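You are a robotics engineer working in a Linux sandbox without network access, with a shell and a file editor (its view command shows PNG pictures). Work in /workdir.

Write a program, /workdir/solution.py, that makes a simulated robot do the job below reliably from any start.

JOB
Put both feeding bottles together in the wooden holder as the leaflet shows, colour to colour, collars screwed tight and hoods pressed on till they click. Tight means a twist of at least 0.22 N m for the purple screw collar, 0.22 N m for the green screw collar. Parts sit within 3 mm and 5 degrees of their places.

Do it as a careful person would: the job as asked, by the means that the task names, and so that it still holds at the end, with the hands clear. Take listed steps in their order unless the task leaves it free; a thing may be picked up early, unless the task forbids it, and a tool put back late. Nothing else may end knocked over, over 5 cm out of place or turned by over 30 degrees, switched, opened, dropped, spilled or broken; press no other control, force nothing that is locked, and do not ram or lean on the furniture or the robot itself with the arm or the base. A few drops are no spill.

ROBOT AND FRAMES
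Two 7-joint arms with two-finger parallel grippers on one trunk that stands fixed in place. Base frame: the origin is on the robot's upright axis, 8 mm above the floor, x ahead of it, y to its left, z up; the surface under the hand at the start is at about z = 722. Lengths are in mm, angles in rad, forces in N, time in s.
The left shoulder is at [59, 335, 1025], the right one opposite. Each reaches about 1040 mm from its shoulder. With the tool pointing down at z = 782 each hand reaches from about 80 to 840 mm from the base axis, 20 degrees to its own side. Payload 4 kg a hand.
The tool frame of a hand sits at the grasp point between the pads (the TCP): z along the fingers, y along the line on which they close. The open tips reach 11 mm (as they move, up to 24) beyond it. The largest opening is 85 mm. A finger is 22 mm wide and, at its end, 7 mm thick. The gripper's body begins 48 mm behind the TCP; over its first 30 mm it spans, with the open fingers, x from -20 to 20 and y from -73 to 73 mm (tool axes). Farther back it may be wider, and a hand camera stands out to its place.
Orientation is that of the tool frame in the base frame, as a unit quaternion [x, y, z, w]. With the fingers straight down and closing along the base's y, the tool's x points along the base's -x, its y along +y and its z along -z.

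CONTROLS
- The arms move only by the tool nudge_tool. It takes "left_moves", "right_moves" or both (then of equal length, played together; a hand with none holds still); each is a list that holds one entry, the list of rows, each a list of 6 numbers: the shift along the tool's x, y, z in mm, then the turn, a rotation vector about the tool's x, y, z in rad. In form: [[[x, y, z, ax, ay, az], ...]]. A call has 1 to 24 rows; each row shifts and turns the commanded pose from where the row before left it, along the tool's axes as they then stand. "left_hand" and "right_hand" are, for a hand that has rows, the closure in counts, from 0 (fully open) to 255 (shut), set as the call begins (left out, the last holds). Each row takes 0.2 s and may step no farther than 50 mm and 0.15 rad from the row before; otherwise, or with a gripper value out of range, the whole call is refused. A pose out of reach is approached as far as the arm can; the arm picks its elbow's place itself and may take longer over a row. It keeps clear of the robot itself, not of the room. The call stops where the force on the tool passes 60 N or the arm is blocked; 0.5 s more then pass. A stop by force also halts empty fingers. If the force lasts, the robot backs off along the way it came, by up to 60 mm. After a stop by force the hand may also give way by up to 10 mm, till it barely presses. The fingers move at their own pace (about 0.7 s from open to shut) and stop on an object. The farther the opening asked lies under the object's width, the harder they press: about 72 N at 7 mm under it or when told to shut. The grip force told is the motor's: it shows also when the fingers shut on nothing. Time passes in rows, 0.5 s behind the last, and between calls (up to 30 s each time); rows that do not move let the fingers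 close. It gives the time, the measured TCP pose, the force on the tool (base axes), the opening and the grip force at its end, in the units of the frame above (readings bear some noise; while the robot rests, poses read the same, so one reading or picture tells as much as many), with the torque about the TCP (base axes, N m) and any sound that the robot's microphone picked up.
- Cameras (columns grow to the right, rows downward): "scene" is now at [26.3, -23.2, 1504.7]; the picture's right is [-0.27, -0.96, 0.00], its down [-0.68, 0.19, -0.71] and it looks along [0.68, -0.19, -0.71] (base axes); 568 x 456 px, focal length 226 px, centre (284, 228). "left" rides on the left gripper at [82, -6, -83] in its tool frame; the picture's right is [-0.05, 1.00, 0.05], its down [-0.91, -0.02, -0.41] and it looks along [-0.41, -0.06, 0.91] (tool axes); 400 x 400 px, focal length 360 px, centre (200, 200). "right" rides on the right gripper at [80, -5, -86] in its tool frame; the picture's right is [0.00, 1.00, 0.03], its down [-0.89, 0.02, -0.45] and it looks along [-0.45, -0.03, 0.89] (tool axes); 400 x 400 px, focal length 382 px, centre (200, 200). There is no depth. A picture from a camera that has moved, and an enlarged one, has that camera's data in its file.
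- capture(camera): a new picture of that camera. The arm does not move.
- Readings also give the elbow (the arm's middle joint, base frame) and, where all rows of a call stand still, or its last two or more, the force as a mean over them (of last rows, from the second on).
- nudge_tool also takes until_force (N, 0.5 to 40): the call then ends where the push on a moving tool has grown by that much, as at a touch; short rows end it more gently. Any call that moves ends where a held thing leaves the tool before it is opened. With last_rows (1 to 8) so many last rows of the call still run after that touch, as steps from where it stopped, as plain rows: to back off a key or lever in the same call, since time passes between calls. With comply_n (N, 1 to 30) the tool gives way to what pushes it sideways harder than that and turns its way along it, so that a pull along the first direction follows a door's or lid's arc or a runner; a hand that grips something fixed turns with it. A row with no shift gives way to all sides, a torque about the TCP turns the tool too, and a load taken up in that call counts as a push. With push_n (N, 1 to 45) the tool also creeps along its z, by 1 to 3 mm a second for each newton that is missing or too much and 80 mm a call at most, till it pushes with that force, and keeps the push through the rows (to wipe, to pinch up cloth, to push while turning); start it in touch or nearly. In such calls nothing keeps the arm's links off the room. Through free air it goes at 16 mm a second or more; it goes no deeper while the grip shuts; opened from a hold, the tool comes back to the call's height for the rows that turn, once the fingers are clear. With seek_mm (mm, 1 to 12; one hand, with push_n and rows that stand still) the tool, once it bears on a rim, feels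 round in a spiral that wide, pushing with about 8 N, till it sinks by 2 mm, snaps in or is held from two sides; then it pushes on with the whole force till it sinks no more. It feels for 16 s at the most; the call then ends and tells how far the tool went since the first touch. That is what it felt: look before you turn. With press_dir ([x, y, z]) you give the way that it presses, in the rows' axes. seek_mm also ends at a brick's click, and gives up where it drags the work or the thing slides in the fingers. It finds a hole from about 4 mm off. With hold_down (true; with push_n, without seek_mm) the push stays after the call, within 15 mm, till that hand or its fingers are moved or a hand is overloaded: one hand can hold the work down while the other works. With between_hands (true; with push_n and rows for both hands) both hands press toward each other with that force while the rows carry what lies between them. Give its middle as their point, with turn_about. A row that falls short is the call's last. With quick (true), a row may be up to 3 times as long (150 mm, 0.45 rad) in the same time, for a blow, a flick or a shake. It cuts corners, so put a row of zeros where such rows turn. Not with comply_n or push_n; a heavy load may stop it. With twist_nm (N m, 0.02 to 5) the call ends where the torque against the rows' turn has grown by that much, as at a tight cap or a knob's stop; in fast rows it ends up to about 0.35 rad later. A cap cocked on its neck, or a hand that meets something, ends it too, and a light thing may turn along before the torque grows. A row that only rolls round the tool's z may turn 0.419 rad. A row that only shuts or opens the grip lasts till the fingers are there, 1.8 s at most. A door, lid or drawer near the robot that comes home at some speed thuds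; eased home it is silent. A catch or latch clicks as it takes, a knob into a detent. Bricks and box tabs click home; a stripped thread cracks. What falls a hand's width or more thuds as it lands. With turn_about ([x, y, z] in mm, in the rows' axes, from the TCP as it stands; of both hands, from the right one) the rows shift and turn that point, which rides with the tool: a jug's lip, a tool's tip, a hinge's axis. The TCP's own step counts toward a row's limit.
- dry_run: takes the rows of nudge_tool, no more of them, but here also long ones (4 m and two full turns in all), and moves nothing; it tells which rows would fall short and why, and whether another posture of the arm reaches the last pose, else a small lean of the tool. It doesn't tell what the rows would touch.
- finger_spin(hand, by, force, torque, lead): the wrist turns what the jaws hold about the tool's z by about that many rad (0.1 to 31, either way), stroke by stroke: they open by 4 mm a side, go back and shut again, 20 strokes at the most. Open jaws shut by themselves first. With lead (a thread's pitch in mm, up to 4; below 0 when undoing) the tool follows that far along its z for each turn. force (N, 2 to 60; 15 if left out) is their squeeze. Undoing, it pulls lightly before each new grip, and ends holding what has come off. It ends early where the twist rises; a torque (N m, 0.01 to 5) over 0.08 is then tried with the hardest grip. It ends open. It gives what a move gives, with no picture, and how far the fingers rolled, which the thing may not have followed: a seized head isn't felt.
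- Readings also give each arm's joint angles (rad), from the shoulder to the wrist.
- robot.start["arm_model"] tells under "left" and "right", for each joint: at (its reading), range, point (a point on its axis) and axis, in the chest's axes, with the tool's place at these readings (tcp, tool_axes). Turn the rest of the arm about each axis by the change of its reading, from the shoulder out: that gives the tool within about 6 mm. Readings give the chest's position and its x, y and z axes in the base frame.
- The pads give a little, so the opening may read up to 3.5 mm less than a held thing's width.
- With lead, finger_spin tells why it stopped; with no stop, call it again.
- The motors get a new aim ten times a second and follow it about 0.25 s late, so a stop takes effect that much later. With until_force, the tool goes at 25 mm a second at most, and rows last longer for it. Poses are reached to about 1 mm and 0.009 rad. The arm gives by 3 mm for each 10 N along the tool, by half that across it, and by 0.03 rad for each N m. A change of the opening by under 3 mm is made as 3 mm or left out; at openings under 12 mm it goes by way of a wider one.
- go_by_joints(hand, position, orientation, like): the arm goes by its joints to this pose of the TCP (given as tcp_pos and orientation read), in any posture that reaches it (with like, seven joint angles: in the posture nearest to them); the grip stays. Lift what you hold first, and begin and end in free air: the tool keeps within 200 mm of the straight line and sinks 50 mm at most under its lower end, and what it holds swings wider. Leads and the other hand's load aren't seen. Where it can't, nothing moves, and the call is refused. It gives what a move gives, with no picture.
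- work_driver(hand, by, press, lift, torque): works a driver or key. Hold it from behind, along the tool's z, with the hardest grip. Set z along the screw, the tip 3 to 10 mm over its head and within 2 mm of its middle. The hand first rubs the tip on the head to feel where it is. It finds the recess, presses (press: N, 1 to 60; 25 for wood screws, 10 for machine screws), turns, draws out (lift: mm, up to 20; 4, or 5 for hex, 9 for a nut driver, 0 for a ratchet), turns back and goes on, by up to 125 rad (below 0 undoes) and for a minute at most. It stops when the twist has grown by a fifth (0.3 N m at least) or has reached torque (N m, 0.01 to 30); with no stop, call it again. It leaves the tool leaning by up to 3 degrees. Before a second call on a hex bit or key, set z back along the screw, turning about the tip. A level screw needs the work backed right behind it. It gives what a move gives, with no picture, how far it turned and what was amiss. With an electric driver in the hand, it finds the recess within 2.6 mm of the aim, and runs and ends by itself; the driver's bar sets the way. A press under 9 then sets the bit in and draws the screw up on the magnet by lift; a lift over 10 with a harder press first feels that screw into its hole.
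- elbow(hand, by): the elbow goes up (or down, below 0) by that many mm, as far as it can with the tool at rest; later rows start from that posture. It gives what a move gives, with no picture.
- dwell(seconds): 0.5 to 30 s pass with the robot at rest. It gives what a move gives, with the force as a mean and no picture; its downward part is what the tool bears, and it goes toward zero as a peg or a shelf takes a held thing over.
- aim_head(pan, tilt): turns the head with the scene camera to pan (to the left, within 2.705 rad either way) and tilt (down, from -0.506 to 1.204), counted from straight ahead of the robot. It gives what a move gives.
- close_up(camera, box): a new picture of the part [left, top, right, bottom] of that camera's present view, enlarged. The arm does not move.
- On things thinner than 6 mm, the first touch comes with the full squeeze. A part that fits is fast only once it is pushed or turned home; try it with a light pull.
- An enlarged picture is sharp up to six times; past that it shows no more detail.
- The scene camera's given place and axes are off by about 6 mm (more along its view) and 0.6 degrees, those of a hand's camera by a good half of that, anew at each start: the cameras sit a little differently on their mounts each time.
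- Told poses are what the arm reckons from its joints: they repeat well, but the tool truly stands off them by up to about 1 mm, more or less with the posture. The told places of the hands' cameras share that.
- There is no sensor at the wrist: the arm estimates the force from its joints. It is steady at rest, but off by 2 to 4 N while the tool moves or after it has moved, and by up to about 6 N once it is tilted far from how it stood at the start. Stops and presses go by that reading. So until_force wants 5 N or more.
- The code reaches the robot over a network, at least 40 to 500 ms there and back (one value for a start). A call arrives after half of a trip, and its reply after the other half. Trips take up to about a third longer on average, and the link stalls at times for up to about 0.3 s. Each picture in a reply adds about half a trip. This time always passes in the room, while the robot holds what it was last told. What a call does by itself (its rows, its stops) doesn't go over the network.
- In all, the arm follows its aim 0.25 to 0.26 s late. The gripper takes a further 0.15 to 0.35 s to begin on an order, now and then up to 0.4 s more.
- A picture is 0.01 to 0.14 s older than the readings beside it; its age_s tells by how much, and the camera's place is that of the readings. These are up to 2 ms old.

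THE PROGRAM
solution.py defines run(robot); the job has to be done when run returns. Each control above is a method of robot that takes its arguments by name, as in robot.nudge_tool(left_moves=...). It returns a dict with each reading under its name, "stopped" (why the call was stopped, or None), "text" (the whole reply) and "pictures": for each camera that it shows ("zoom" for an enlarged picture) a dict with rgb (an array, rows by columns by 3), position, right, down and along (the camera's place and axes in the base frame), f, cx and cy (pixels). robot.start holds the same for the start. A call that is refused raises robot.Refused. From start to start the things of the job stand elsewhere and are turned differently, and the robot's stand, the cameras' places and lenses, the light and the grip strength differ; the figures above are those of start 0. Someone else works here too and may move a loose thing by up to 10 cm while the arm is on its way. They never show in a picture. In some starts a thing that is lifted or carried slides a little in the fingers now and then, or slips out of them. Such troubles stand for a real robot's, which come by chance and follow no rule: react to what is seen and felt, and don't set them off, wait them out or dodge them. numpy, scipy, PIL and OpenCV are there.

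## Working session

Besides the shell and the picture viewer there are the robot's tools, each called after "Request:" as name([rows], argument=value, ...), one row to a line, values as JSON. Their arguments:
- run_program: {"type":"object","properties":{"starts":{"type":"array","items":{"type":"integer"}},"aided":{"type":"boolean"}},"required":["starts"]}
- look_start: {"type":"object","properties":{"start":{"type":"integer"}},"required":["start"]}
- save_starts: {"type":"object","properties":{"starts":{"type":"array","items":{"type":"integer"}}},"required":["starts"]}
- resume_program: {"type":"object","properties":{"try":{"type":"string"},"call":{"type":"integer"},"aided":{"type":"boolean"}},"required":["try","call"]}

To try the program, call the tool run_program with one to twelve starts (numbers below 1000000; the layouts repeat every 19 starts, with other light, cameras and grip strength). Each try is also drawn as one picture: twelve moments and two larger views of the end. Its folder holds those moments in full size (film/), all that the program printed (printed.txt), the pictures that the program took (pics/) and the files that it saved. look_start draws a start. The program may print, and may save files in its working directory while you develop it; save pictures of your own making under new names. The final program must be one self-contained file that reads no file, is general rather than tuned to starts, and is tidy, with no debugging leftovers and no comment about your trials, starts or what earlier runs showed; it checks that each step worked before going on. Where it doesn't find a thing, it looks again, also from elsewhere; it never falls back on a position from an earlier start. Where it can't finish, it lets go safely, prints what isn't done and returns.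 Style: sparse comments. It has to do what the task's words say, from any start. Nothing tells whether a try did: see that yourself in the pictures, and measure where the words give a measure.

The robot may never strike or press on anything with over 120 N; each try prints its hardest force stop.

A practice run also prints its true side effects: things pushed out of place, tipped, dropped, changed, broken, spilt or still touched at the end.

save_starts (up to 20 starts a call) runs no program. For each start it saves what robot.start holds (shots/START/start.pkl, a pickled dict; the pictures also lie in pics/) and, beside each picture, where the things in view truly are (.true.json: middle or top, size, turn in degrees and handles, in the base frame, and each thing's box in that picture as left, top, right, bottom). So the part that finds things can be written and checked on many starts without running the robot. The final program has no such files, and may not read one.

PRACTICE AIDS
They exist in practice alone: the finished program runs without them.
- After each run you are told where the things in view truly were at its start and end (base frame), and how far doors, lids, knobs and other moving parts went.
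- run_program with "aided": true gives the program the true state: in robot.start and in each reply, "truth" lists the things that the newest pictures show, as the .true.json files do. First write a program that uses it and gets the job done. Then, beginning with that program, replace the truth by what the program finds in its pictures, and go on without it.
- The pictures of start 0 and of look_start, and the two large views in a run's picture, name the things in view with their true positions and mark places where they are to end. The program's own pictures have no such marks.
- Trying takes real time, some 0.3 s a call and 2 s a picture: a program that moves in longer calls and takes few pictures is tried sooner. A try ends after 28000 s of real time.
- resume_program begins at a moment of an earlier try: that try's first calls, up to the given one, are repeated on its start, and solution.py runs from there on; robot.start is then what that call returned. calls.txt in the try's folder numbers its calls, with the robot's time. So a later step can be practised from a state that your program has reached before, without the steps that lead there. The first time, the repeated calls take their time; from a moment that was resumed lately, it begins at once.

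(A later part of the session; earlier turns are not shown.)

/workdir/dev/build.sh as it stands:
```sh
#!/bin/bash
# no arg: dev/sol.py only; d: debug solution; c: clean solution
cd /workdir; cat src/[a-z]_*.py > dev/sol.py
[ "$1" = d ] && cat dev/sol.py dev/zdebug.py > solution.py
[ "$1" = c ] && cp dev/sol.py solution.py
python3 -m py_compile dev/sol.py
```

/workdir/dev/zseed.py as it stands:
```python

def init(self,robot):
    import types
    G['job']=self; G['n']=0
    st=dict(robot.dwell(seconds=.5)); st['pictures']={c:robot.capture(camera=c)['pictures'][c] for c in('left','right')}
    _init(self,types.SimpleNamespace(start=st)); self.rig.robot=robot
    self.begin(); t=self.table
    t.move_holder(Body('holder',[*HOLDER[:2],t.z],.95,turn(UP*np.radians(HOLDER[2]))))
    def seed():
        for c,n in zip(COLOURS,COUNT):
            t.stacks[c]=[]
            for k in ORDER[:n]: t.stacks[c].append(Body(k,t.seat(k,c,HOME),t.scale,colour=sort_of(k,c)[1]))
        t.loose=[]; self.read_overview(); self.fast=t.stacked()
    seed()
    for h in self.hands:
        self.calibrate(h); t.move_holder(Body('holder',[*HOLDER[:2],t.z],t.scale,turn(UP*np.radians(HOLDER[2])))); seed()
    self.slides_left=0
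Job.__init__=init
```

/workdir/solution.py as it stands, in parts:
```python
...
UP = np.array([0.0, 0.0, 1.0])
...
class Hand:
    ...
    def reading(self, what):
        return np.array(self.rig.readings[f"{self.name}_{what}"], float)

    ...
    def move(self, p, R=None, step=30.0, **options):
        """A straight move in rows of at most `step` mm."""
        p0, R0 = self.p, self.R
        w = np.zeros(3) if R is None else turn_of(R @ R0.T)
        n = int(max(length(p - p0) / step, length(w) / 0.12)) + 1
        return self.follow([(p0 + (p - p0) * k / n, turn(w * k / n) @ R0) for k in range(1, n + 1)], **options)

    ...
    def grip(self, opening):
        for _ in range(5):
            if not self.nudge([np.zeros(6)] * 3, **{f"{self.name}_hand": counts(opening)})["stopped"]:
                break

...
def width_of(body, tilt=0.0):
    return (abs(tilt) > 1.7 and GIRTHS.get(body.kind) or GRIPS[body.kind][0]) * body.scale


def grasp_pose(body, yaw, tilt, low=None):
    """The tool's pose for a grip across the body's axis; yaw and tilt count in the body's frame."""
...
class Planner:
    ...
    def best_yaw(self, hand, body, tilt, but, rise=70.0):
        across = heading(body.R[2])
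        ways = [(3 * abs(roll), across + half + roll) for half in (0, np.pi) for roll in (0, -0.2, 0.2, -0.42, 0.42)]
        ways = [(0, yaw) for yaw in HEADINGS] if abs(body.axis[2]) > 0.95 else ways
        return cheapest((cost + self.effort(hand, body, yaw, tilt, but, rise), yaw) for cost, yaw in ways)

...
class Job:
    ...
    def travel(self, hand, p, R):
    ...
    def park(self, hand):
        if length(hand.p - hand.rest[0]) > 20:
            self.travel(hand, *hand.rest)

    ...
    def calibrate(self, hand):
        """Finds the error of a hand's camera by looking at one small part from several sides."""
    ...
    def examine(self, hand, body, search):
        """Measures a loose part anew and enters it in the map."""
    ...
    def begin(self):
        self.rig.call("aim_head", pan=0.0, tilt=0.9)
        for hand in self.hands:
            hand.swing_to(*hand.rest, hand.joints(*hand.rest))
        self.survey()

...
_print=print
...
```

View /workdir/runs/059_start401/film.png

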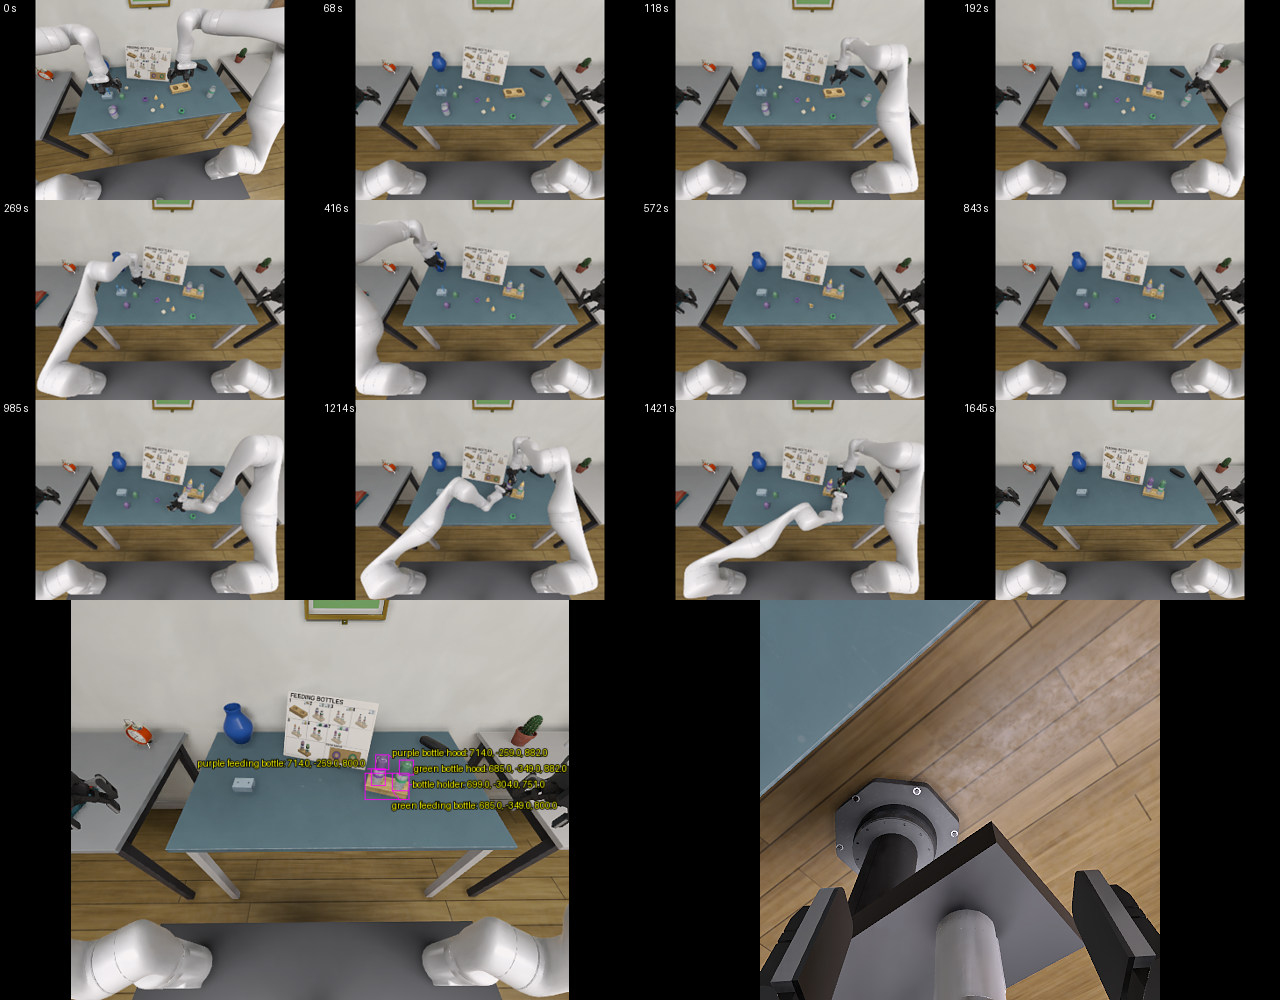

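```bash
cd /workdir && cat runs/049*/log.txt runs/051*/log.txt | grep "grip ->" | awk '{d=$8-$6; if (d<0) d=-d; if (d<0.9 && $6>3) print $10}' | sort -n | uniq -c; cat runs/049*/log.txt runs/051*/log.txt | grep "grip ->" | awk '$6>15 && $6<23 && $10<30 {print $6,$8,$10}' | tr '\n' ';'; grep -h FREE runs/05[4-8]*/log.txt | cut -c1-100 | head -40
```

```text
    951 0
      2 2
      2 5
      3 6
      1 10
      1 11
      1 14
22.5 22.3 11;22.5 23.2 6;21.0 22.8 14;21.0 22.8 10;19.8 20.0 2;19.8 19.7 2;22.0 23.6 9;22.0 23.9 9;19.4 20.4 13;19.4 21.2 11;19.2 20.3 5;19.2 19.9 6;18.7 19.9 5;18.7 19.6 5;22.7 20.5 24;22.7 20.9 24;22.7 27.7 10;22.7 23.9 7;22.7 22.8 10;22.7 23.6 6;22.7 23.9 7;22.7 27.0 1;19.4 21.7 13;16.6 18.5 14;16.6 17.8 13;20.1 22.4 12;20.1 22.4 10;17.2 18.9 10;17.2 19.6 8;16.3 18.9 14;16.3 18.9 14;19.1 21.8 14;19.1 21.8 13;19.3 20.9 10;19.3 21.3 10;16.1 18.5 20;16.1 19.1 19;16.5 18.8 11;16.5 18.4 11;99 FREE none True [-1.22 -2.55 16.3 ] 47 45.5 0.1
101 FREE narrow False [-31.03 -20.97  71.82] 107 16.8 0.1
343 FREE none True [ -0.49 -10.82   4.01] 2 45.5 0.0
345 FREE narrow True [-0.5  -0.77  5.7 ] 1 17.8 10.9
347 FREE open False [-0.6   0.68 56.7 ] 0 45.8 0.1
532 FREE none True [  2.96 -11.     8.12] 5 45.1 0.1
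534 FREE narrow True [ 3.22  5.01 11.29] 6 17.8 13.7
536 FREE open False [  7.04 -38.86  86.38] 106 45.5 0.1
640 FREE none True [ -0.31 -12.51   6.72] 4 48.3 0.0
642 FREE narrow True [-0.76  0.12  9.9 ] 4 26.2 58.6
644 FREE open True [ -0.75 -11.28   6.92] 4 47.5 0.1
646 FREE wide True [ -0.82 -29.98  -3.04] 4 84.7 0.0
648 FREE shake y True [ -0.56 -29.8   -2.9 ] 4 84.7 0.1
650 FREE shut True [-0.64  0.45 10.2 ] 4 27.4 58.9
652 FREE open True [ -0.63 -10.95   7.2 ] 4 48.3 0.0
504 FREE none True [ 0.12 12.77 11.63] 7 45.8 0.1
506 FREE narrow True [ 0.12  0.19 13.8 ] 7 22.4 36.4
508 FREE open True [ 0.15 11.51 10.82] 8 45.5 0.0
510 FREE wide True [ 0.17 31.32 -0.15] 8 85.0 0.0
512 FREE shake y True [-0.18 31.54  0.21] 8 85.0 0.1
514 FREE shut True [ 0.05 -1.23 13.8 ] 8 22.4 53.5
516 FREE open True [ 0.02 11.49 10.77] 8 45.5 0.0
51 FREE none True [  0.19 -12.4    6.8 ] 10 45.5 0.0
53 FREE narrow False [  1.21 -13.49  63.4 ] 0 15.7 0.1
42 FREE none True [ 1.12 12.27  8.53] 7 47.9 0.1
44 FREE narrow True [ 0.41 -0.34 11.1 ] 7 24.7 34.6
46 FREE open True [ 1.13 12.27  8.03] 7 48.3 0.1
54 FREE none True [ 0.92 12.44  9.27] 4 45.5 0.1
56 FREE narrow True [ 0.78  0.7  11.  ] 4 24.1 49.2
58 FREE open True [ 0.61 10.99  8.97] 4 45.1 0.1
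96 FREE none True [ -1.81 -12.51  10.6 ] 5 45.1 0.1
98 FREE narrow True [-1.2  -0.49 12.4 ] 4 23.4 53.7
100 FREE open True [ -1.24 -11.8   10.4 ] 5 44.8 0.0
202 FREE none True [ 0.29 19.08 32.25] 45 31.9 0.0
204 FREE narrow True [ 0.77 10.3  35.47] 38 9.1 34.5
206 FREE open False [ -1.82  67.67 100.32] 106 31.9 0.2
151 FREE none True [ -0.07 -18.03  31.57] 42 30.1 0.1
153 FREE narrow True [ 0.15 -8.66 34.58] 33 7.7 53.6
155 FREE open False [ 28.82 -44.19  97.4 ] 106 30.1 0.0
282 FREE none True [-0.46 17.59 33.03] 49 30.1 0.0
```

```bash
cd /workdir && dev/build.sh d && cat >> solution.py <<'EOF'

def run(robot):
    j=Job(robot); t=j.table
    j.begin(); j.calibrate(j.hands[0]); j.park(j.hands[0])
    for goal,under in zip([b for b in t.loose if b.kind=='hood'],(10,60)):
        (c,yaw),h=min(((j.plan.best_yaw(h,goal,.15,[goal],55),h) for h in j.hands),key=lambda o:o[0][0])
        if c>12: continue
        p,R=grasp_pose(goal,yaw,.15); h.grip(70); j.travel(h,p+UP*70,R); goal=j.examine(h,goal,22); p,R=grasp_pose(goal,yaw,.15)
        h.move(p+UP*60,R); h.move(p,R); h.grip(width_of(goal)-under); h.move(p+UP*20,R); _print(goal.colour,under,h.opening,h.reading('grip_force')); h.move(p,R); h.grip(70); h.move(p+UP*70,R); j.park(h)
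EOF
```

```text
(no output)
```

Request:
run_program(starts=[401,402], aided=true)

```text
start 401: the program ran to its end; ended at 115 s after 43 calls; force stops 0; side effects: none; picture: runs/060_start401/film.png
truly, at the start (base frame, mm): bottle holder middle [701.0, -307.0, 751.0], turned 97.0 degrees; purple feeding bottle middle [500.0, 247.0, 791.0], turned -92.0 degrees; vent insert middle [783.0, 171.0, 743.0], turned 25.0 degrees; latex teat middle [537.0, -115.0, 755.0], turned 6.0 degrees; green feeding bottle middle [583.0, -537.0, 791.0], turned 170.0 degrees; vent insert middle [510.0, -38.0, 743.0], turned -46.0 degrees; vent tube middle [707.0, 300.0, 786.0], turned -128.0 degrees; latex teat middle [631.0, -78.0, 755.0], turned -176.0 degrees; purple screw collar middle [628.0, 14.0, 743.0], turned 172.0 degrees; purple bottle hood middle [566.0, 258.0, 759.0], turned 109.0 degrees; green screw collar middle [466.0, -257.0, 743.0], turned -172.0 degrees; green bottle hood middle [676.0, 204.0, 759.0], turned -51.0 degrees; tube stand middle [707.0, 323.0, 751.0], turned -92.0 degrees
truly, at the end (base frame, mm): bottle holder middle [701.0, -307.0, 751.0], turned 97.0 degrees; purple feeding bottle middle [500.0, 247.0, 791.0], turned -92.0 degrees; vent insert middle [783.0, 171.0, 743.0], turned 25.0 degrees; vent tube middle [708.0, 346.0, 786.0], turned 176.0 degrees; latex teat middle [537.0, -115.0, 755.0], turned 6.0 degrees; green feeding bottle middle [583.0, -537.0, 791.0], turned 170.0 degrees; vent insert middle [510.0, -38.0, 743.0], turned -46.0 degrees; vent tube middle [707.0, 300.0, 786.0], turned -128.0 degrees; latex teat middle [631.0, -78.0, 755.0], turned -176.0 degrees; purple screw collar middle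 [628.0, 14.0, 743.0], turned 172.0 degrees; purple bottle hood middle [565.0, 259.0, 759.0], turned 109.0 degrees; green screw collar middle [466.0, -257.0, 743.0], turned -172.0 degrees; green bottle hood middle [676.0, 204.0, 759.0], turned -51.0 degrees
green 10 41.3 47.8
purple 60 40.2 53.0

start 402: the program ran to its end; ended at 120 s after 43 calls; force stops 0; side effects: none; picture: runs/060_start402/film.png
truly, at the start (base frame, mm): bottle holder middle [540.0, -209.0, 749.0], turned -89.0 degrees; purple feeding bottle middle [439.0, -144.0, 795.0], turned 158.0 degrees; vent insert middle [392.0, -377.0, 740.0], turned -158.0 degrees; vent tube middle [770.0, 190.0, 790.0], turned -157.0 degrees; latex teat middle [693.0, -280.0, 754.0], turned -55.0 degrees; green feeding bottle middle [388.0, -501.0, 795.0], turned -64.0 degrees; vent insert middle [384.0, -299.0, 740.0], turned 84.0 degrees; vent tube middle [795.0, 142.0, 790.0], turned 108.0 degrees; latex teat middle [647.0, -508.0, 754.0], turned 162.0 degrees; purple screw collar middle [558.0, 230.0, 740.0], turned -94.0 degrees; purple bottle hood middle [476.0, 56.0, 758.0], turned -102.0 degrees; green screw collar middle [703.0, -98.0, 740.0], turned 72.0 degrees; green bottle hood middle [636.0, 43.0, 758.0], turned -101.0 degrees; tube stand middle [783.0, 166.0, 749.0], turned -63.0 degrees; leaflet middle [891.0, -153.0, 857.0], turned -104.0 degrees
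truly, at the end (base frame, mm): bottle holder middle [540.0, -209.0, 749.0], turned -89.0 degrees; purple feeding bottle middle [439.0, -144.0, 795.0], turned 158.0 degrees; vent insert middle [392.0, -377.0, 740.0], turned -158.0 degrees; vent tube middle [770.0, 190.0, 790.0], turned -157.0 degrees; latex teat middle [693.0, -280.0, 754.0], turned -55.0 degrees; green feeding bottle middle [388.0, -501.0, 795.0], turned -64.0 degrees; vent insert middle [384.0, -299.0, 740.0], turned 84.0 degrees; vent tube middle [795.0, 142.0, 790.0], turned 108.0 degrees; latex teat middle [647.0, -508.0, 754.0], turned 162.0 degrees; purple screw collar middle [558.0, 230.0, 740.0], turned -94.0 degrees; purple bottle hood middle [475.0, 58.0, 758.0], turned -102.0 degrees; green screw collar middle [703.0, -98.0, 740.0], turned 72.0 degrees; green bottle hood middle [635.0, 45.0, 758.0], turned -102.0 degrees
purple 10 47.7 40.7
green 60 45.9 56.5
```

```bash
cd /workdir && dev/build.sh d
```

```text
(no output)
```

Request:
run_program(starts=[410,411,412,413,414,415,416,417,418,419,420,421])

```text
start 410: the program ran to its end; ended at 1032 s after 606 calls; force stops 0; side effects: none; picture: runs/061_start410/film.png
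truly, at the start (base frame, mm): bottle holder middle [615.0, -67.0, 750.0], turned -169.0 degrees; purple feeding bottle middle [525.0, -372.0, 795.0], turned -16.0 degrees; vent insert middle [586.0, 253.0, 742.0], turned 130.0 degrees; vent tube middle [729.0, 265.0, 790.0], turned -178.0 degrees; latex teat middle [777.0, 9.0, 756.0], turned 52.0 degrees; green feeding bottle middle [611.0, 194.0, 795.0], turned 50.0 degrees; vent insert middle [742.0, -400.0, 742.0], turned 139.0 degrees; vent tube middle [702.0, 220.0, 790.0], turned -17.0 degrees; latex teat middle [873.0, 368.0, 756.0], turned 118.0 degrees; purple screw collar middle [751.0, 139.0, 742.0], turned 26.0 degrees; purple bottle hood middle [539.0, 132.0, 760.0], turned 62.0 degrees; green screw collar middle [566.0, -453.0, 742.0], turned -79.0 degrees; green bottle hood middle [693.0, -299.0, 760.0], turned -170.0 degrees; tube stand middle [716.0, 242.0, 750.0], turned -120.0 degrees
truly, at the end (base frame, mm): bottle holder middle [616.0, -67.0, 750.0], turned -169.0 degrees; purple feeding bottle middle [667.0, -56.0, 805.0], turned 12.0 degrees; vent insert middle [668.0, -57.0, 871.0], turned 113.0 degrees; vent tube middle [667.0, -57.0, 840.0], turned 136.0 degrees; latex teat middle [565.0, -77.0, 895.0], turned 21.0 degrees; green feeding bottle middle [566.0, -77.0, 805.0], turned 18.0 degrees; vent tube middle [565.0, -77.0, 840.0], turned -39.0 degrees; latex teat middle [667.0, -57.0, 895.0], turned 83.0 degrees; purple screw collar middle [667.0, -56.0, 866.0], turned 18.0 degrees; purple bottle hood middle [667.0, -56.0, 897.0], turned 50.0 degrees; green screw collar middle [566.0, -77.0, 866.0], turned -45.0 degrees; green bottle hood middle [566.0, -77.0, 897.0], turned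 -138.0 degrees
placing purple hood: hood is not where it was seen
Both bottles are put together.
real 1682 cpu 86

start 411: the program ran to its end; ended at 1126 s after 591 calls; force stops 0; side effects: none; picture: runs/061_start411/film.png
truly, at the start (base frame, mm): bottle holder middle [621.0, -93.0, 757.0], turned 24.0 degrees; purple feeding bottle middle [639.0, -197.0, 802.0], turned 111.0 degrees; vent insert middle [459.0, 353.0, 748.0], turned -122.0 degrees; vent tube middle [669.0, 253.0, 796.0], turned -159.0 degrees; latex teat middle [673.0, 407.0, 762.0], turned -141.0 degrees; green feeding bottle middle [455.0, 153.0, 802.0], turned -32.0 degrees; vent insert middle [701.0, -465.0, 748.0], turned -66.0 degrees; vent tube middle [683.0, 203.0, 796.0], turned 102.0 degrees; latex teat middle [538.0, -259.0, 762.0], turned 156.0 degrees; purple screw collar middle [616.0, 84.0, 748.0], turned -17.0 degrees; purple bottle hood middle [549.0, 257.0, 766.0], turned -119.0 degrees; green screw collar middle [736.0, -519.0, 748.0], turned -9.0 degrees; green bottle hood middle [738.0, -249.0, 766.0], turned 47.0 degrees; tube stand middle [676.0, 228.0, 757.0], turned -74.0 degrees; leaflet middle [917.0, 18.0, 877.0], turned -87.0 degrees
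truly, at the end (base frame, mm): bottle holder middle [621.0, -93.0, 757.0], turned 24.0 degrees; purple feeding bottle middle [668.0, -71.0, 812.0], turned 125.0 degrees; vent tube middle [669.0, -72.0, 847.0], turned -176.0 degrees; green feeding bottle middle [574.0, -114.0, 812.0], turned -46.0 degrees; vent tube middle [575.0, -114.0, 847.0], turned 67.0 degrees; purple screw collar middle [668.0, -71.0, 874.0], turned -16.0 degrees; purple bottle hood middle [668.0, -71.0, 904.0], turned -138.0 degrees; green screw collar middle [574.0, -114.0, 874.0], turned 37.0 degrees; green bottle hood middle [574.0, -114.0, 904.0], turned 73.0 degrees
Both bottles are put together.
real 1738 cpu 92

start 412: the program ran to its end; ended at 1285 s after 623 calls; force stops 0; side effects: none; picture: runs/061_start412/film.png
truly, at the start (base frame, mm): bottle holder middle [673.0, -92.0, 756.0], turned 86.0 degrees; purple feeding bottle middle [563.0, -220.0, 801.0], turned 100.0 degrees; vent insert middle [500.0, -120.0, 747.0], turned -109.0 degrees; vent tube middle [698.0, 215.0, 796.0], turned -123.0 degrees; latex teat middle [532.0, -349.0, 761.0], turned -129.0 degrees; green feeding bottle middle [685.0, 72.0, 801.0], turned -151.0 degrees; vent insert middle [633.0, -437.0, 747.0], turned 57.0 degrees; vent tube middle [679.0, 165.0, 796.0], turned 72.0 degrees; latex teat middle [447.0, -186.0, 761.0], turned -108.0 degrees; purple screw collar middle [833.0, 175.0, 747.0], turned -138.0 degrees; purple bottle hood middle [686.0, -313.0, 765.0], turned -155.0 degrees; green screw collar middle [579.0, -504.0, 747.0], turned -152.0 degrees; green bottle hood middle [566.0, 291.0, 765.0], turned -77.0 degrees; tube stand middle [689.0, 190.0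, 756.0], turned -111.0 degrees; leaflet middle [879.0, -286.0, 873.0], turned -97.0 degrees
truly, at the end (base frame, mm): bottle holder middle [674.0, -90.0, 756.0], turned 89.0 degrees; purple feeding bottle middle [675.0, -37.0, 812.0], turned 111.0 degrees; vent tube middle [674.0, -36.0, 846.0], turned -117.0 degrees; green feeding bottle middle [675.0, -143.0, 812.0], turned 177.0 degrees; vent tube middle [675.0, -143.0, 846.0], turned 46.0 degrees; purple screw collar middle [675.0, -37.0, 873.0], turned -127.0 degrees; purple bottle hood middle [675.0, -37.0, 904.0], turned -166.0 degrees; green screw collar middle [675.0, -143.0, 873.0], turned -78.0 degrees; green bottle hood middle [675.0, -143.0, 904.0], turned -138.0 degrees
placing purple collar: collar did not come up with hand
placing green hood: right hand has no clear way
placing green hood: right hand has no clear way
Both bottles are put together.
real 1871 cpu 113

start 413: the program ran to its end; ended at 1125 s after 663 calls; force stops 0; side effects: none; picture: runs/061_start413/film.png
truly, at the start (base frame, mm): bottle holder middle [594.0, -240.0, 739.0], turned 176.0 degrees; purple feeding bottle middle [649.0, -37.0, 782.0], turned -151.0 degrees; vent insert middle [569.0, 366.0, 732.0], turned -130.0 degrees; vent tube middle [624.0, 184.0, 777.0], turned 20.0 degrees; latex teat middle [698.0, -340.0, 744.0], turned -135.0 degrees; green feeding bottle middle [764.0, -245.0, 782.0], turned -179.0 degrees; vent insert middle [512.0, -386.0, 732.0], turned 18.0 degrees; vent tube middle [615.0, 135.0, 777.0], turned 102.0 degrees; latex teat middle [484.0, -91.0, 744.0], turned -55.0 degrees; purple screw collar middle [663.0, -528.0, 731.0], turned -156.0 degrees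; purple bottle hood middle [773.0, -106.0, 748.0], turned 174.0 degrees; green screw collar middle [583.0, 254.0, 731.0], turned -128.0 degrees; green bottle hood middle [792.0, 214.0, 748.0], turned 8.0 degrees; tube stand middle [620.0, 159.0, 739.0], turned -100.0 degrees
truly, at the end (base frame, mm): bottle holder middle [595.0, -241.0, 739.0], turned 176.0 degrees; purple feeding bottle middle [547.0, -237.0, 791.0], turned -169.0 degrees; vent insert middle [547.0, -237.0, 853.0], turned 179.0 degrees; vent tube middle [547.0, -237.0, 824.0], turned -11.0 degrees; green feeding bottle middle [644.0, -245.0, 791.0], turned -167.0 degrees; vent tube middle [645.0, -245.0, 824.0], turned 64.0 degrees; latex teat middle [547.0, -237.0, 876.0], turned -71.0 degrees; purple screw collar middle [547.0, -237.0, 849.0], turned 156.0 degrees; purple bottle hood middle [547.0, -237.0, 878.0], turned 178.0 degrees; green screw collar middle [644.0, -245.0, 849.0], turned 138.0 degrees; green bottle hood middle [644.0, -245.0, 878.0], turned -24.0 degrees
Both bottles are put together.
real 1899 cpu 109

start 414: the program ran to its end; ended at 1165 s after 584 calls; force stops 0; side effects: none; picture: runs/061_start414/film.png
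truly, at the start (base frame, mm): bottle holder middle [685.0, -212.0, 752.0], turned -8.0 degrees; purple feeding bottle middle [730.0, -390.0, 798.0], turned -89.0 degrees; vent insert middle [570.0, 210.0, 744.0], turned -151.0 degrees; vent tube middle [702.0, 287.0, 793.0], turned 114.0 degrees; latex teat middle [498.0, -49.0, 758.0], turned -61.0 degrees; green feeding bottle middle [680.0, 33.0, 798.0], turned -33.0 degrees; vent insert middle [546.0, -552.0, 744.0], turned 8.0 degrees; vent tube middle [736.0, 246.0, 793.0], turned -141.0 degrees; latex teat middle [488.0, 251.0, 758.0], turned -15.0 degrees; purple screw collar middle [520.0, -239.0, 743.0], turned -150.0 degrees; purple bottle hood middle [721.0, -519.0, 762.0], turned -130.0 degrees; green screw collar middle [494.0, -496.0, 743.0], turned -63.0 degrees; green bottle hood middle [575.0, -409.0, 762.0], turned 121.0 degrees
truly, at the end (base frame, mm): bottle holder middle [685.0, -212.0, 752.0], turned -8.0 degrees; purple feeding bottle middle [632.0, -204.0, 808.0], turned -73.0 degrees; vent insert middle [633.0, -204.0, 876.0], turned 179.0 degrees; vent tube middle [633.0, -204.0, 844.0], turned 57.0 degrees; latex teat middle [737.0, -218.0, 900.0], turned -52.0 degrees; green feeding bottle middle [737.0, -219.0, 808.0], turned -3.0 degrees; latex teat middle [633.0, -204.0, 900.0], turned -85.0 degrees; purple screw collar middle [632.0, -204.0, 871.0], turned -175.0 degrees; purple bottle hood middle [632.0, -204.0, 902.0], turned -95.0 degrees; green screw collar middle [737.0, -219.0, 871.0], turned -120.0 degrees; green bottle hood middle [737.0, -219.0, 902.0], turned -180.0 degrees
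Both bottles are put together.
real 1790 cpu 87

start 415: the program ran to its end; ended at 1163 s after 615 calls; force stops 0; side effects: none; picture: runs/061_start415/film.png
truly, at the start (base frame, mm): bottle holder middle [664.0, -116.0, 752.0], turned -77.0 degrees; purple feeding bottle middle [540.0, -469.0, 795.0], turned -5.0 degrees; vent insert middle [524.0, -137.0, 744.0], turned 151.0 degrees; vent tube middle [772.0, 335.0, 790.0], turned -46.0 degrees; latex teat middle [692.0, 93.0, 757.0], turned 142.0 degrees; green feeding bottle middle [931.0, 261.0, 795.0], turned -14.0 degrees; vent insert middle [545.0, -274.0, 744.0], turned 160.0 degrees; vent tube middle [765.0, 285.0, 790.0], turned -14.0 degrees; latex teat middle [643.0, -257.0, 757.0], turned -175.0 degrees; purple screw collar middle [770.0, 132.0, 743.0], turned -123.0 degrees; purple bottle hood middle [755.0, -335.0, 761.0], turned 32.0 degrees; green screw collar middle [712.0, -439.0, 743.0], turned -167.0 degrees; green bottle hood middle [629.0, 200.0, 761.0], turned 98.0 degrees; tube stand middle [769.0, 310.0, 752.0], turned -98.0 degrees
truly, at the end (base frame, mm): bottle holder middle [664.0, -116.0, 752.0], turned -77.0 degrees; purple feeding bottle middle [653.0, -66.0, 805.0], turned 52.0 degrees; vent tube middle [653.0, -65.0, 839.0], turned -79.0 degrees; latex teat middle [653.0, -65.0, 892.0], turned 125.0 degrees; green feeding bottle middle [675.0, -165.0, 805.0], turned -72.0 degrees; vent tube middle [675.0, -165.0, 839.0], turned -64.0 degrees; purple screw collar middle [653.0, -66.0, 864.0], turned -167.0 degrees; purple bottle hood middle [653.0, -66.0, 894.0], turned 67.0 degrees; green screw collar middle [675.0, -165.0, 864.0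], turned -164.0 degrees; green bottle hood middle [675.0, -165.0, 894.0], turned 66.0 degrees
Both bottles are put together.
real 2099 cpu 99

start 416: the program ran to its end; ended at 1307 s after 688 calls; force stops 0; side effects: none; picture: runs/061_start416/film.png
truly, at the start (base frame, mm): bottle holder middle [681.0, -406.0, 754.0], turned 111.0 degrees; purple feeding bottle middle [807.0, -468.0, 795.0], turned 156.0 degrees; vent insert middle [594.0, 188.0, 746.0], turned -97.0 degrees; vent tube middle [663.0, 118.0, 790.0], turned 113.0 degrees; latex teat middle [500.0, -205.0, 758.0], turned 38.0 degrees; green feeding bottle middle [808.0, 85.0, 795.0], turned 50.0 degrees; vent insert middle [676.0, -89.0, 746.0], turned -50.0 degrees; vent tube middle [674.0, 71.0, 790.0], turned 71.0 degrees; latex teat middle [550.0, 106.0, 758.0], turned -114.0 degrees; purple screw collar middle [539.0, -445.0, 745.0], turned 161.0 degrees; purple bottle hood middle [604.0, 46.0, 762.0], turned -165.0 degrees; green screw collar middle [659.0, -174.0, 745.0], turned -48.0 degrees; green bottle hood middle [589.0, -551.0, 762.0], turned -108.0 degrees; tube stand middle [668.0, 94.0, 754.0], turned -78.0 degrees
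truly, at the end (base frame, mm): bottle holder middle [681.0, -309.0, 754.0], turned 85.0 degrees; purple feeding bottle middle [686.0, -260.0, 805.0], turned 167.0 degrees; vent insert middle [686.0, -260.0, 866.0], turned -144.0 degrees; vent tube middle [677.0, -358.0, 837.0], turned 160.0 degrees; latex teat middle [677.0, -358.0, 888.0], turned 22.0 degrees; green feeding bottle middle [677.0, -358.0, 805.0], turned -49.0 degrees; vent insert middle [677.0, -358.0, 866.0], turned -80.0 degrees; vent tube middle [686.0, -260.0, 837.0], turned 39.0 degrees; latex teat middle [687.0, -260.0, 888.0], turned -115.0 degrees; purple screw collar middle [686.0, -260.0, 862.0], turned 119.0 degrees; purple bottle hood middle [686.0, -260.0, 890.0], turned 165.0 degrees; green screw collar middle [677.0, -358.0, 862.0], turned 104.0 degrees; green bottle hood middle [677.0, -358.0, 890.0], turned -77.0 degrees
bringing holder within reach: fingers missed holder
placing tube of purple bottle: right hand was stopped on its way: stopped (right hand): 
Both bottles are put together.
real 2084 cpu 184

start 417: the program ran to its end; ended at 2236 s after 898 calls; force stops 0; side effects: fb teat0 on the floor; picture: runs/061_start417/film.png
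truly, at the start (base frame, mm): bottle holder middle [618.0, 16.0, 751.0], turned 167.0 degrees; purple feeding bottle middle [620.0, -179.0, 796.0], turned -78.0 degrees; vent insert middle [856.0, -96.0, 743.0], turned -163.0 degrees; vent tube middle [745.0, 359.0, 791.0], turned 53.0 degrees; latex teat middle [585.0, 311.0, 756.0], turned -159.0 degrees; green feeding bottle middle [792.0, -7.0, 796.0], turned -16.0 degrees; vent insert middle [585.0, 216.0, 743.0], turned 156.0 degrees; vent tube middle [714.0, 316.0, 791.0], turned 167.0 degrees; latex teat middle [769.0, 113.0, 756.0], turned 0.0 degrees; purple screw collar middle [752.0, -207.0, 742.0], turned -175.0 degrees; purple bottle hood middle [654.0, -101.0, 760.0], turned -59.0 degrees; green screw collar middle [758.0, 469.0, 742.0], turned -179.0 degrees; green bottle hood middle [706.0, 527.0, 760.0], turned -94.0 degrees; tube stand middle [729.0, 338.0, 751.0], turned -126.0 degrees
truly, at the end (base frame, mm): bottle holder middle [619.0, 17.0, 751.0], turned 167.0 degrees; purple feeding bottle middle [567.0, 28.0, 807.0], turned -67.0 degrees; vent tube middle [567.0, 28.0, 842.0], turned 22.0 degrees; green feeding bottle middle [670.0, 6.0, 807.0], turned -19.0 degrees; vent insert middle [567.0, 29.0, 873.0], turned 141.0 degrees; latex teat middle [670.0, 6.0, 897.0], turned -17.0 degrees; purple screw collar middle [601.0, 199.0, 742.0], turned -146.0 degrees; purple bottle hood middle [654.0, -101.0, 760.0], turned -59.0 degrees; green screw collar middle [670.0, 6.0, 868.0], turned 37.0 degrees; green bottle hood middle [706.0, 527.0, 760.0], turned -94.0 degrees
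placing purple collar: teat is not where it was
placing teat of purple bottle: teat is not where it was seen
placing teat of purple bottle: teat is not where it was seen
placing teat of purple bottle: teat is not where it was seen
placing teat of purple bottle: teat is not where it was seen
placing teat of purple bottle: teat is not where it was seen
placing teat of purple bottle: teat is not where it was seen
placing teat of purple bottle: teat is not where it was seen
placing teat of purple bottle: teat is not where it was seen
placing teat of purple bottle: left hand has no clear way
placing teat of purple bottle: teat is not where it was seen
Not done: placing teat of purple bottle, fastening teat of purple bottle, placing purple c
real 2767 cpu 674

start 418: the program ran to its end; ended at 1333 s after 674 calls; force stops 0; side effects: none; picture: runs/061_start418/film.png
truly, at the start (base frame, mm): bottle holder middle [661.0, -291.0, 740.0], turned -108.0 degrees; purple feeding bottle middle [708.0, -120.0, 781.0], turned -160.0 degrees; vent insert middle [692.0, -547.0, 732.0], turned -44.0 degrees; vent tube middle [711.0, 200.0, 776.0], turned -41.0 degrees; latex teat middle [582.0, -2.0, 745.0], turned -78.0 degrees; green feeding bottle middle [604.0, 222.0, 781.0], turned -10.0 degrees; vent insert middle [531.0, -200.0, 732.0], turned 100.0 degrees; vent tube middle [703.0, 153.0, 776.0], turned 67.0 degrees; latex teat middle [690.0, -6.0, 745.0], turned -16.0 degrees; purple screw collar middle [535.0, 230.0, 732.0], turned -81.0 degrees; purple bottle hood middle [526.0, -506.0, 748.0], turned 28.0 degrees; green screw collar middle [581.0, 115.0, 732.0], turned 89.0 degrees; green bottle hood middle [493.0, 96.0, 748.0], turned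 -167.0 degrees; tube stand middle [707.0, 177.0, 740.0], turned -99.0 degrees
truly, at the end (base frame, mm): bottle holder middle [661.0, -291.0, 740.0], turned -108.0 degrees; purple feeding bottle middle [676.0, -245.0, 791.0], turned 179.0 degrees; vent tube middle [646.0, -338.0, 823.0], turned 106.0 degrees; latex teat middle [675.0, -245.0, 873.0], turned -96.0 degrees; green feeding bottle middle [646.0, -337.0, 791.0], turned -59.0 degrees; vent tube middle [675.0, -245.0, 823.0], turned 28.0 degrees; latex teat middle [646.0, -338.0, 873.0], turned -48.0 degrees; purple screw collar middle [676.0, -245.0, 847.0], turned 94.0 degrees; purple bottle hood middle [676.0, -245.0, 876.0], turned 60.0 degrees; green screw collar middle [646.0, -337.0, 847.0], turned -81.0 degrees; green bottle hood middle [646.0, -337.0, 876.0], turned 152.0 degrees
placing tube of purple bottle: right hand was stopped on its way: stopped (right hand): 
placing purple collar: right hand was stopped on its way: stopped (right hand): held thing l
Both bottles are put together.
real 2153 cpu 115

start 419: the program ran to its end; ended at 1216 s after 619 calls; force stops 0; side effects: none; picture: runs/061_start419/film.png
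truly, at the start (base frame, mm): bottle holder middle [652.0, -223.0, 741.0], turned 103.0 degrees; purple feeding bottle middle [846.0, -485.0, 782.0], turned -159.0 degrees; vent insert middle [539.0, 9.0, 734.0], turned -45.0 degrees; vent tube middle [783.0, 205.0, 777.0], turned -17.0 degrees; latex teat middle [747.0, -266.0, 746.0], turned -39.0 degrees; green feeding bottle middle [636.0, 215.0, 782.0], turned 92.0 degrees; vent insert middle [542.0, -391.0, 734.0], turned 79.0 degrees; vent tube middle [758.0, 165.0, 777.0], turned 129.0 degrees; latex teat middle [498.0, 281.0, 746.0], turned 151.0 degrees; purple screw collar middle [475.0, 73.0, 733.0], turned -77.0 degrees; purple bottle hood middle [656.0, 0.0, 750.0], turned -172.0 degrees; green screw collar middle [462.0, -345.0, 733.0], turned -68.0 degrees; green bottle hood middle [605.0, 347.0, 750.0], turned 25.0 degrees
truly, at the end (base frame, mm): bottle holder middle [653.0, -222.0, 741.0], turned 102.0 degrees; purple feeding bottle middle [643.0, -176.0, 792.0], turned -175.0 degrees; vent insert middle [643.0, -175.0, 851.0], turned -58.0 degrees; vent tube middle [643.0, -175.0, 823.0], turned -49.0 degrees; green feeding bottle middle [664.0, -269.0, 792.0], turned 43.0 degrees; vent tube middle [664.0, -269.0, 823.0], turned 106.0 degrees; latex teat middle [643.0, -176.0, 873.0], turned 106.0 degrees; purple screw collar middle [643.0, -176.0, 847.0], turned -41.0 degrees; purple bottle hood middle [643.0, -176.0, 875.0], turned 177.0 degrees; green screw collar middle [664.0, -269.0, 847.0], turned -10.0 degrees; green bottle hood middle [664.0, -269.0, 875.0], turned -46.0 degrees
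placing green hood: left hand was stopped on its way: stopped (left hand): held thing left t
Both bottles are put together.
real 1933 cpu 89

start 420: the program ran to its end; ended at 1392 s after 655 calls; force stops 0; side effects: none; picture: runs/061_start420/film.png
truly, at the start (base frame, mm): bottle holder middle [701.0, -307.0, 751.0], turned 97.0 degrees; purple feeding bottle middle [500.0, 247.0, 791.0], turned -92.0 degrees; vent insert middle [783.0, 171.0, 743.0], turned 25.0 degrees; vent tube middle [708.0, 346.0, 786.0], turned 176.0 degrees; latex teat middle [537.0, -115.0, 755.0], turned 6.0 degrees; green feeding bottle middle [583.0, -537.0, 791.0], turned 170.0 degrees; vent insert middle [510.0, -38.0, 743.0], turned -46.0 degrees; vent tube middle [707.0, 300.0, 786.0], turned -128.0 degrees; latex teat middle [631.0, -78.0, 755.0], turned -176.0 degrees; purple screw collar middle [628.0, 14.0, 743.0], turned 172.0 degrees; purple bottle hood middle [566.0, 258.0, 759.0], turned 109.0 degrees; green screw collar middle [466.0, -257.0, 743.0], turned -172.0 degrees; green bottle hood middle [676.0, 204.0, 759.0], turned -51.0 degrees; tube stand middle [707.0, 323.0, 751.0], turned -92.0 degrees
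truly, at the end (base frame, mm): bottle holder middle [699.0, -303.0, 751.0], turned 71.0 degrees; purple feeding bottle middle [715.0, -259.0, 800.0], turned -155.0 degrees; vent insert middle [715.0, -259.0, 859.0], turned -96.0 degrees; vent tube middle [715.0, -259.0, 831.0], turned 113.0 degrees; green feeding bottle middle [684.0, -348.0, 800.0], turned -162.0 degrees; vent tube middle [683.0, -348.0, 831.0], turned -168.0 degrees; purple screw collar middle [715.0, -259.0, 854.0], turned 89.0 degrees; purple bottle hood middle [715.0, -259.0, 882.0], turned 68.0 degrees; green screw collar middle [684.0, -348.0, 854.0], turned 121.0 degrees; green bottle hood middle [684.0, -348.0, 882.0], turned -95.0 degrees
Both bottles are put together.
real 2242 cpu 114

start 421: the program ran to its end; ended at 1111 s after 613 calls; force stops 0; side effects: none; picture: runs/061_start421/film.png
truly, at the start (base frame, mm): bottle holder middle [540.0, -209.0, 749.0], turned -89.0 degrees; purple feeding bottle middle [439.0, -144.0, 795.0], turned 158.0 degrees; vent insert middle [392.0, -377.0, 740.0], turned -158.0 degrees; vent tube middle [770.0, 190.0, 790.0], turned -157.0 degrees; latex teat middle [693.0, -280.0, 754.0], turned -55.0 degrees; green feeding bottle middle [388.0, -501.0, 795.0], turned -64.0 degrees; vent insert middle [384.0, -299.0, 740.0], turned 84.0 degrees; vent tube middle [795.0, 142.0, 790.0], turned 108.0 degrees; latex teat middle [647.0, -508.0, 754.0], turned 162.0 degrees; purple screw collar middle [558.0, 230.0, 740.0], turned -94.0 degrees; purple bottle hood middle [476.0, 56.0, 758.0], turned -102.0 degrees; green screw collar middle [703.0, -98.0, 740.0], turned 72.0 degrees; green bottle hood middle [636.0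, 43.0, 758.0], turned -101.0 degrees
truly, at the end (base frame, mm): bottle holder middle [540.0, -209.0, 749.0], turned -90.0 degrees; purple feeding bottle middle [539.0, -156.0, 806.0], turned 144.0 degrees; vent tube middle [539.0, -155.0, 841.0], turned 171.0 degrees; green feeding bottle middle [541.0, -263.0, 806.0], turned -21.0 degrees; vent tube middle [542.0, -263.0, 841.0], turned 87.0 degrees; purple screw collar middle [539.0, -156.0, 868.0], turned 133.0 degrees; purple bottle hood middle [539.0, -156.0, 900.0], turned -133.0 degrees; green screw collar middle [541.0, -263.0, 868.0], turned -32.0 degrees; green bottle hood middle [541.0, -263.0, 900.0], turned -118.0 degrees
placing teat of green bottle: teat is not where it was seen
placing purple hood: hood did not come up with hand
Both bottles are put together.
real 1776 cpu 92
```

```bash
cd /workdir && grep -n "add teat\|add collar\|TROUBLE" runs/061_start417/log.txt | cut -c1-120 | head -20
```

```text
112:191 t=379 add teat green
137:225 t=433 add teat purple
161:261 t=486 add collar green
244:405 t=766 add collar purple
253:420 TROUBLE in put_on the teat is not where it was
266:442 t=831 add teat purple
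280:497 TROUBLE in pick the teat is not where it was seen
291:513 t=1054 add teat purple
300:530 TROUBLE in pick the teat is not where it was seen
311:547 t=1127 add teat purple
318:560 TROUBLE in pick the teat is not where it was seen
329:577 t=1208 add teat purple
344:641 TROUBLE in pick the teat is not where it was seen
355:657 t=1460 add teat purple
363:667 TROUBLE in pick the teat is not where it was seen
374:684 t=1533 add teat purple
384:713 TROUBLE in pick the teat is not where it was seen
395:728 t=1670 add teat purple
409:769 TROUBLE in pick the teat is not where it was seen
414:781 t=1877 add teat purple
```

View /workdir/runs/061_start417/film.png

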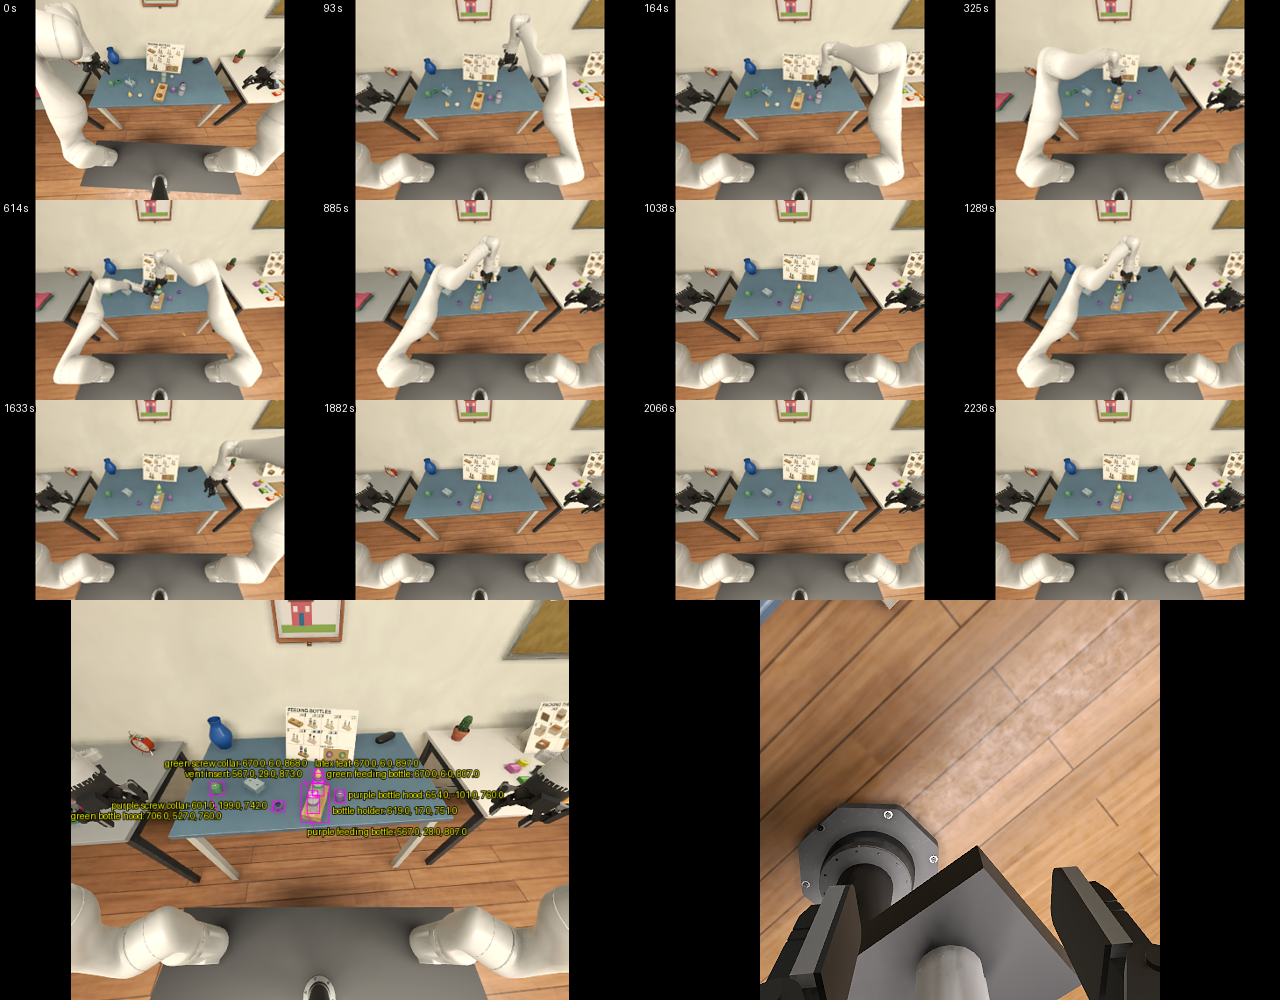

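```bash
cd /workdir && dev/l2 061_start417 191 300; sed -n '248,275p' runs/061_start417/calls.txt | tr '\n' ';'
```

```text
191 fit tube 0.80 p [567 28.88 788] lean 0.009 ERR 
191 pick left teat/[770 113 732]^0.00 6.02 0.15
194 fit teat 0.68 p [770 113 732 ] lean 0.001 ERR 
196 lower -> short 0.3 off [-0.7 -0.58] F [1.8 -1. 0.2]
197 fit teat 0.67 p [770 113 731] lean 0.002 ERR 
201 grip -> left asked 20.6 got 21.1 F 11
202 put_on left green
205 fit insert 0.51 p [672 4.84 863] lean 0.000 ERR 
206 fit teat 0.69 p [671 33.47 916] lean 0.022 ERR 
211 lower -> short -0.2 off [-0.05 -0.24] F [2.1 0.2 -0.2]
214 fit teat 0.70 p [672 5.05 872] lean 0.004 ERR 
214 push_home green
216 fit teat 0.64 p [672 4.83 873] lean 0.001 ERR 
219 lower -> short 0.5 off [0.01 0.37] F [-0.6 -1.9 -0.2]
222 press -> ((18.7), False, ([680, 0.1, 899]), ([-2.1, 0.4, 18.1]), 'tip 124')
223 > left stopped in row 4 (left hand): the held thing left the tool; the comman [679, 1.4, 929] [0.4, -1.3, -3.8]
225 fit teat 0.64 p [671 5.49 872] lean 0.008 ERR 
225 pick left teat/[585 311 732]^0.00 0.00 0
230 fit teat 0.62 p [585 311 732] lean 0.001 ERR 
232 lower -> short 0.4 off [0.03 -0.23] F [-0.1 -0.5 -0.5]
233 fit teat 0.69 p [585 311 731] lean 0.002 ERR 
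237 grip -> left asked 20.6 got 22.1 F 10
238 put_on left purple
242 fit insert 0.64 p [566 28.74 863] lean 0.000 ERR 
243 fit teat 0.72 p [566 29.55 950] lean 0.016 ERR 
248 lower -> short -0.3 off [-0.09 0.62] F [0. -0.5 -0.8]
251 fit teat 0.65 p [567 28.67 873] lean 0.002 ERR 
251 push_home purple
253 fit teat 0.63 p [567 28.53 873] lean 0.001 ERR 
256 lower -> short -0.0 off [-0.32 -0.13] F [0.6 -1.2 1.4]
258 press -> ((14.4), False, ([568, 27.8, 898]), ([-2.5, 1.3, 18.7]), 'tip 124')
261 fit teat 0.63 p [567 28.57 872] lean 0.010 ERR 
261 pick left collar/green[761 470 732]^0.00 6.02 0.15
265 fit collar 0.58 p [758 469 732] lean 0.000 ERR 
269 lower -> short -0.6 off [-0.42 0.47] F [3.7 -0.2 0.7]
270 fit collar 0.67 p [758 470 731 ] lean 0.001 ERR 
274 grip -> left asked 41.9 got 48.0 F 60
275 put_on left green
281 fit teat 0.81 p [671 5.27 872] lean 0.001 ERR 
282 fit collar 0.63 p [651 27.05 944] lean 0.004 ERR 
289 lower -> short 0.9 off [-0.34 0.11] F [1.3 -0.8 1. ]
293 fit collar 0.56 p [670 5.93 865] lean 0.017 ERR 
293 screw green
293 screwing -> (2.41 (right 1.44 0.15 1.05) (4.58 1.40))
299 fit collar 0.50 p [670 4.98 866 ] lean 0.001 ERR 
248 468.4 s nudge_tool;249 470.1 s nudge_tool;250 471.7 s nudge_tool;251 472.0 s close_up;252 473.6 s nudge_tool;253 473.9 s close_up;254 476.1 s nudge_tool;255 477.4 s nudge_tool;256 480.4 s nudge_tool;257 481.5 s nudge_tool;258 482.7 s nudge_tool;259 484.6 s nudge_tool;260 486.5 s nudge_tool;261 486.9 s close_up;262 489.6 s nudge_tool;263 493.4 s go_by_joints;264 496.1 s nudge_tool;265 496.3 s close_up;266 497.9 s nudge_tool;267 498.8 s nudge_tool;268 499.8 s nudge_tool;269 503.0 s nudge_tool;270 503.3 s close_up;271 504.8 s nudge_tool;272 505.7 s nudge_tool;273 506.9 s nudge_tool;274 509.3 s nudge_tool;275 511.2 s nudge_tool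;
```

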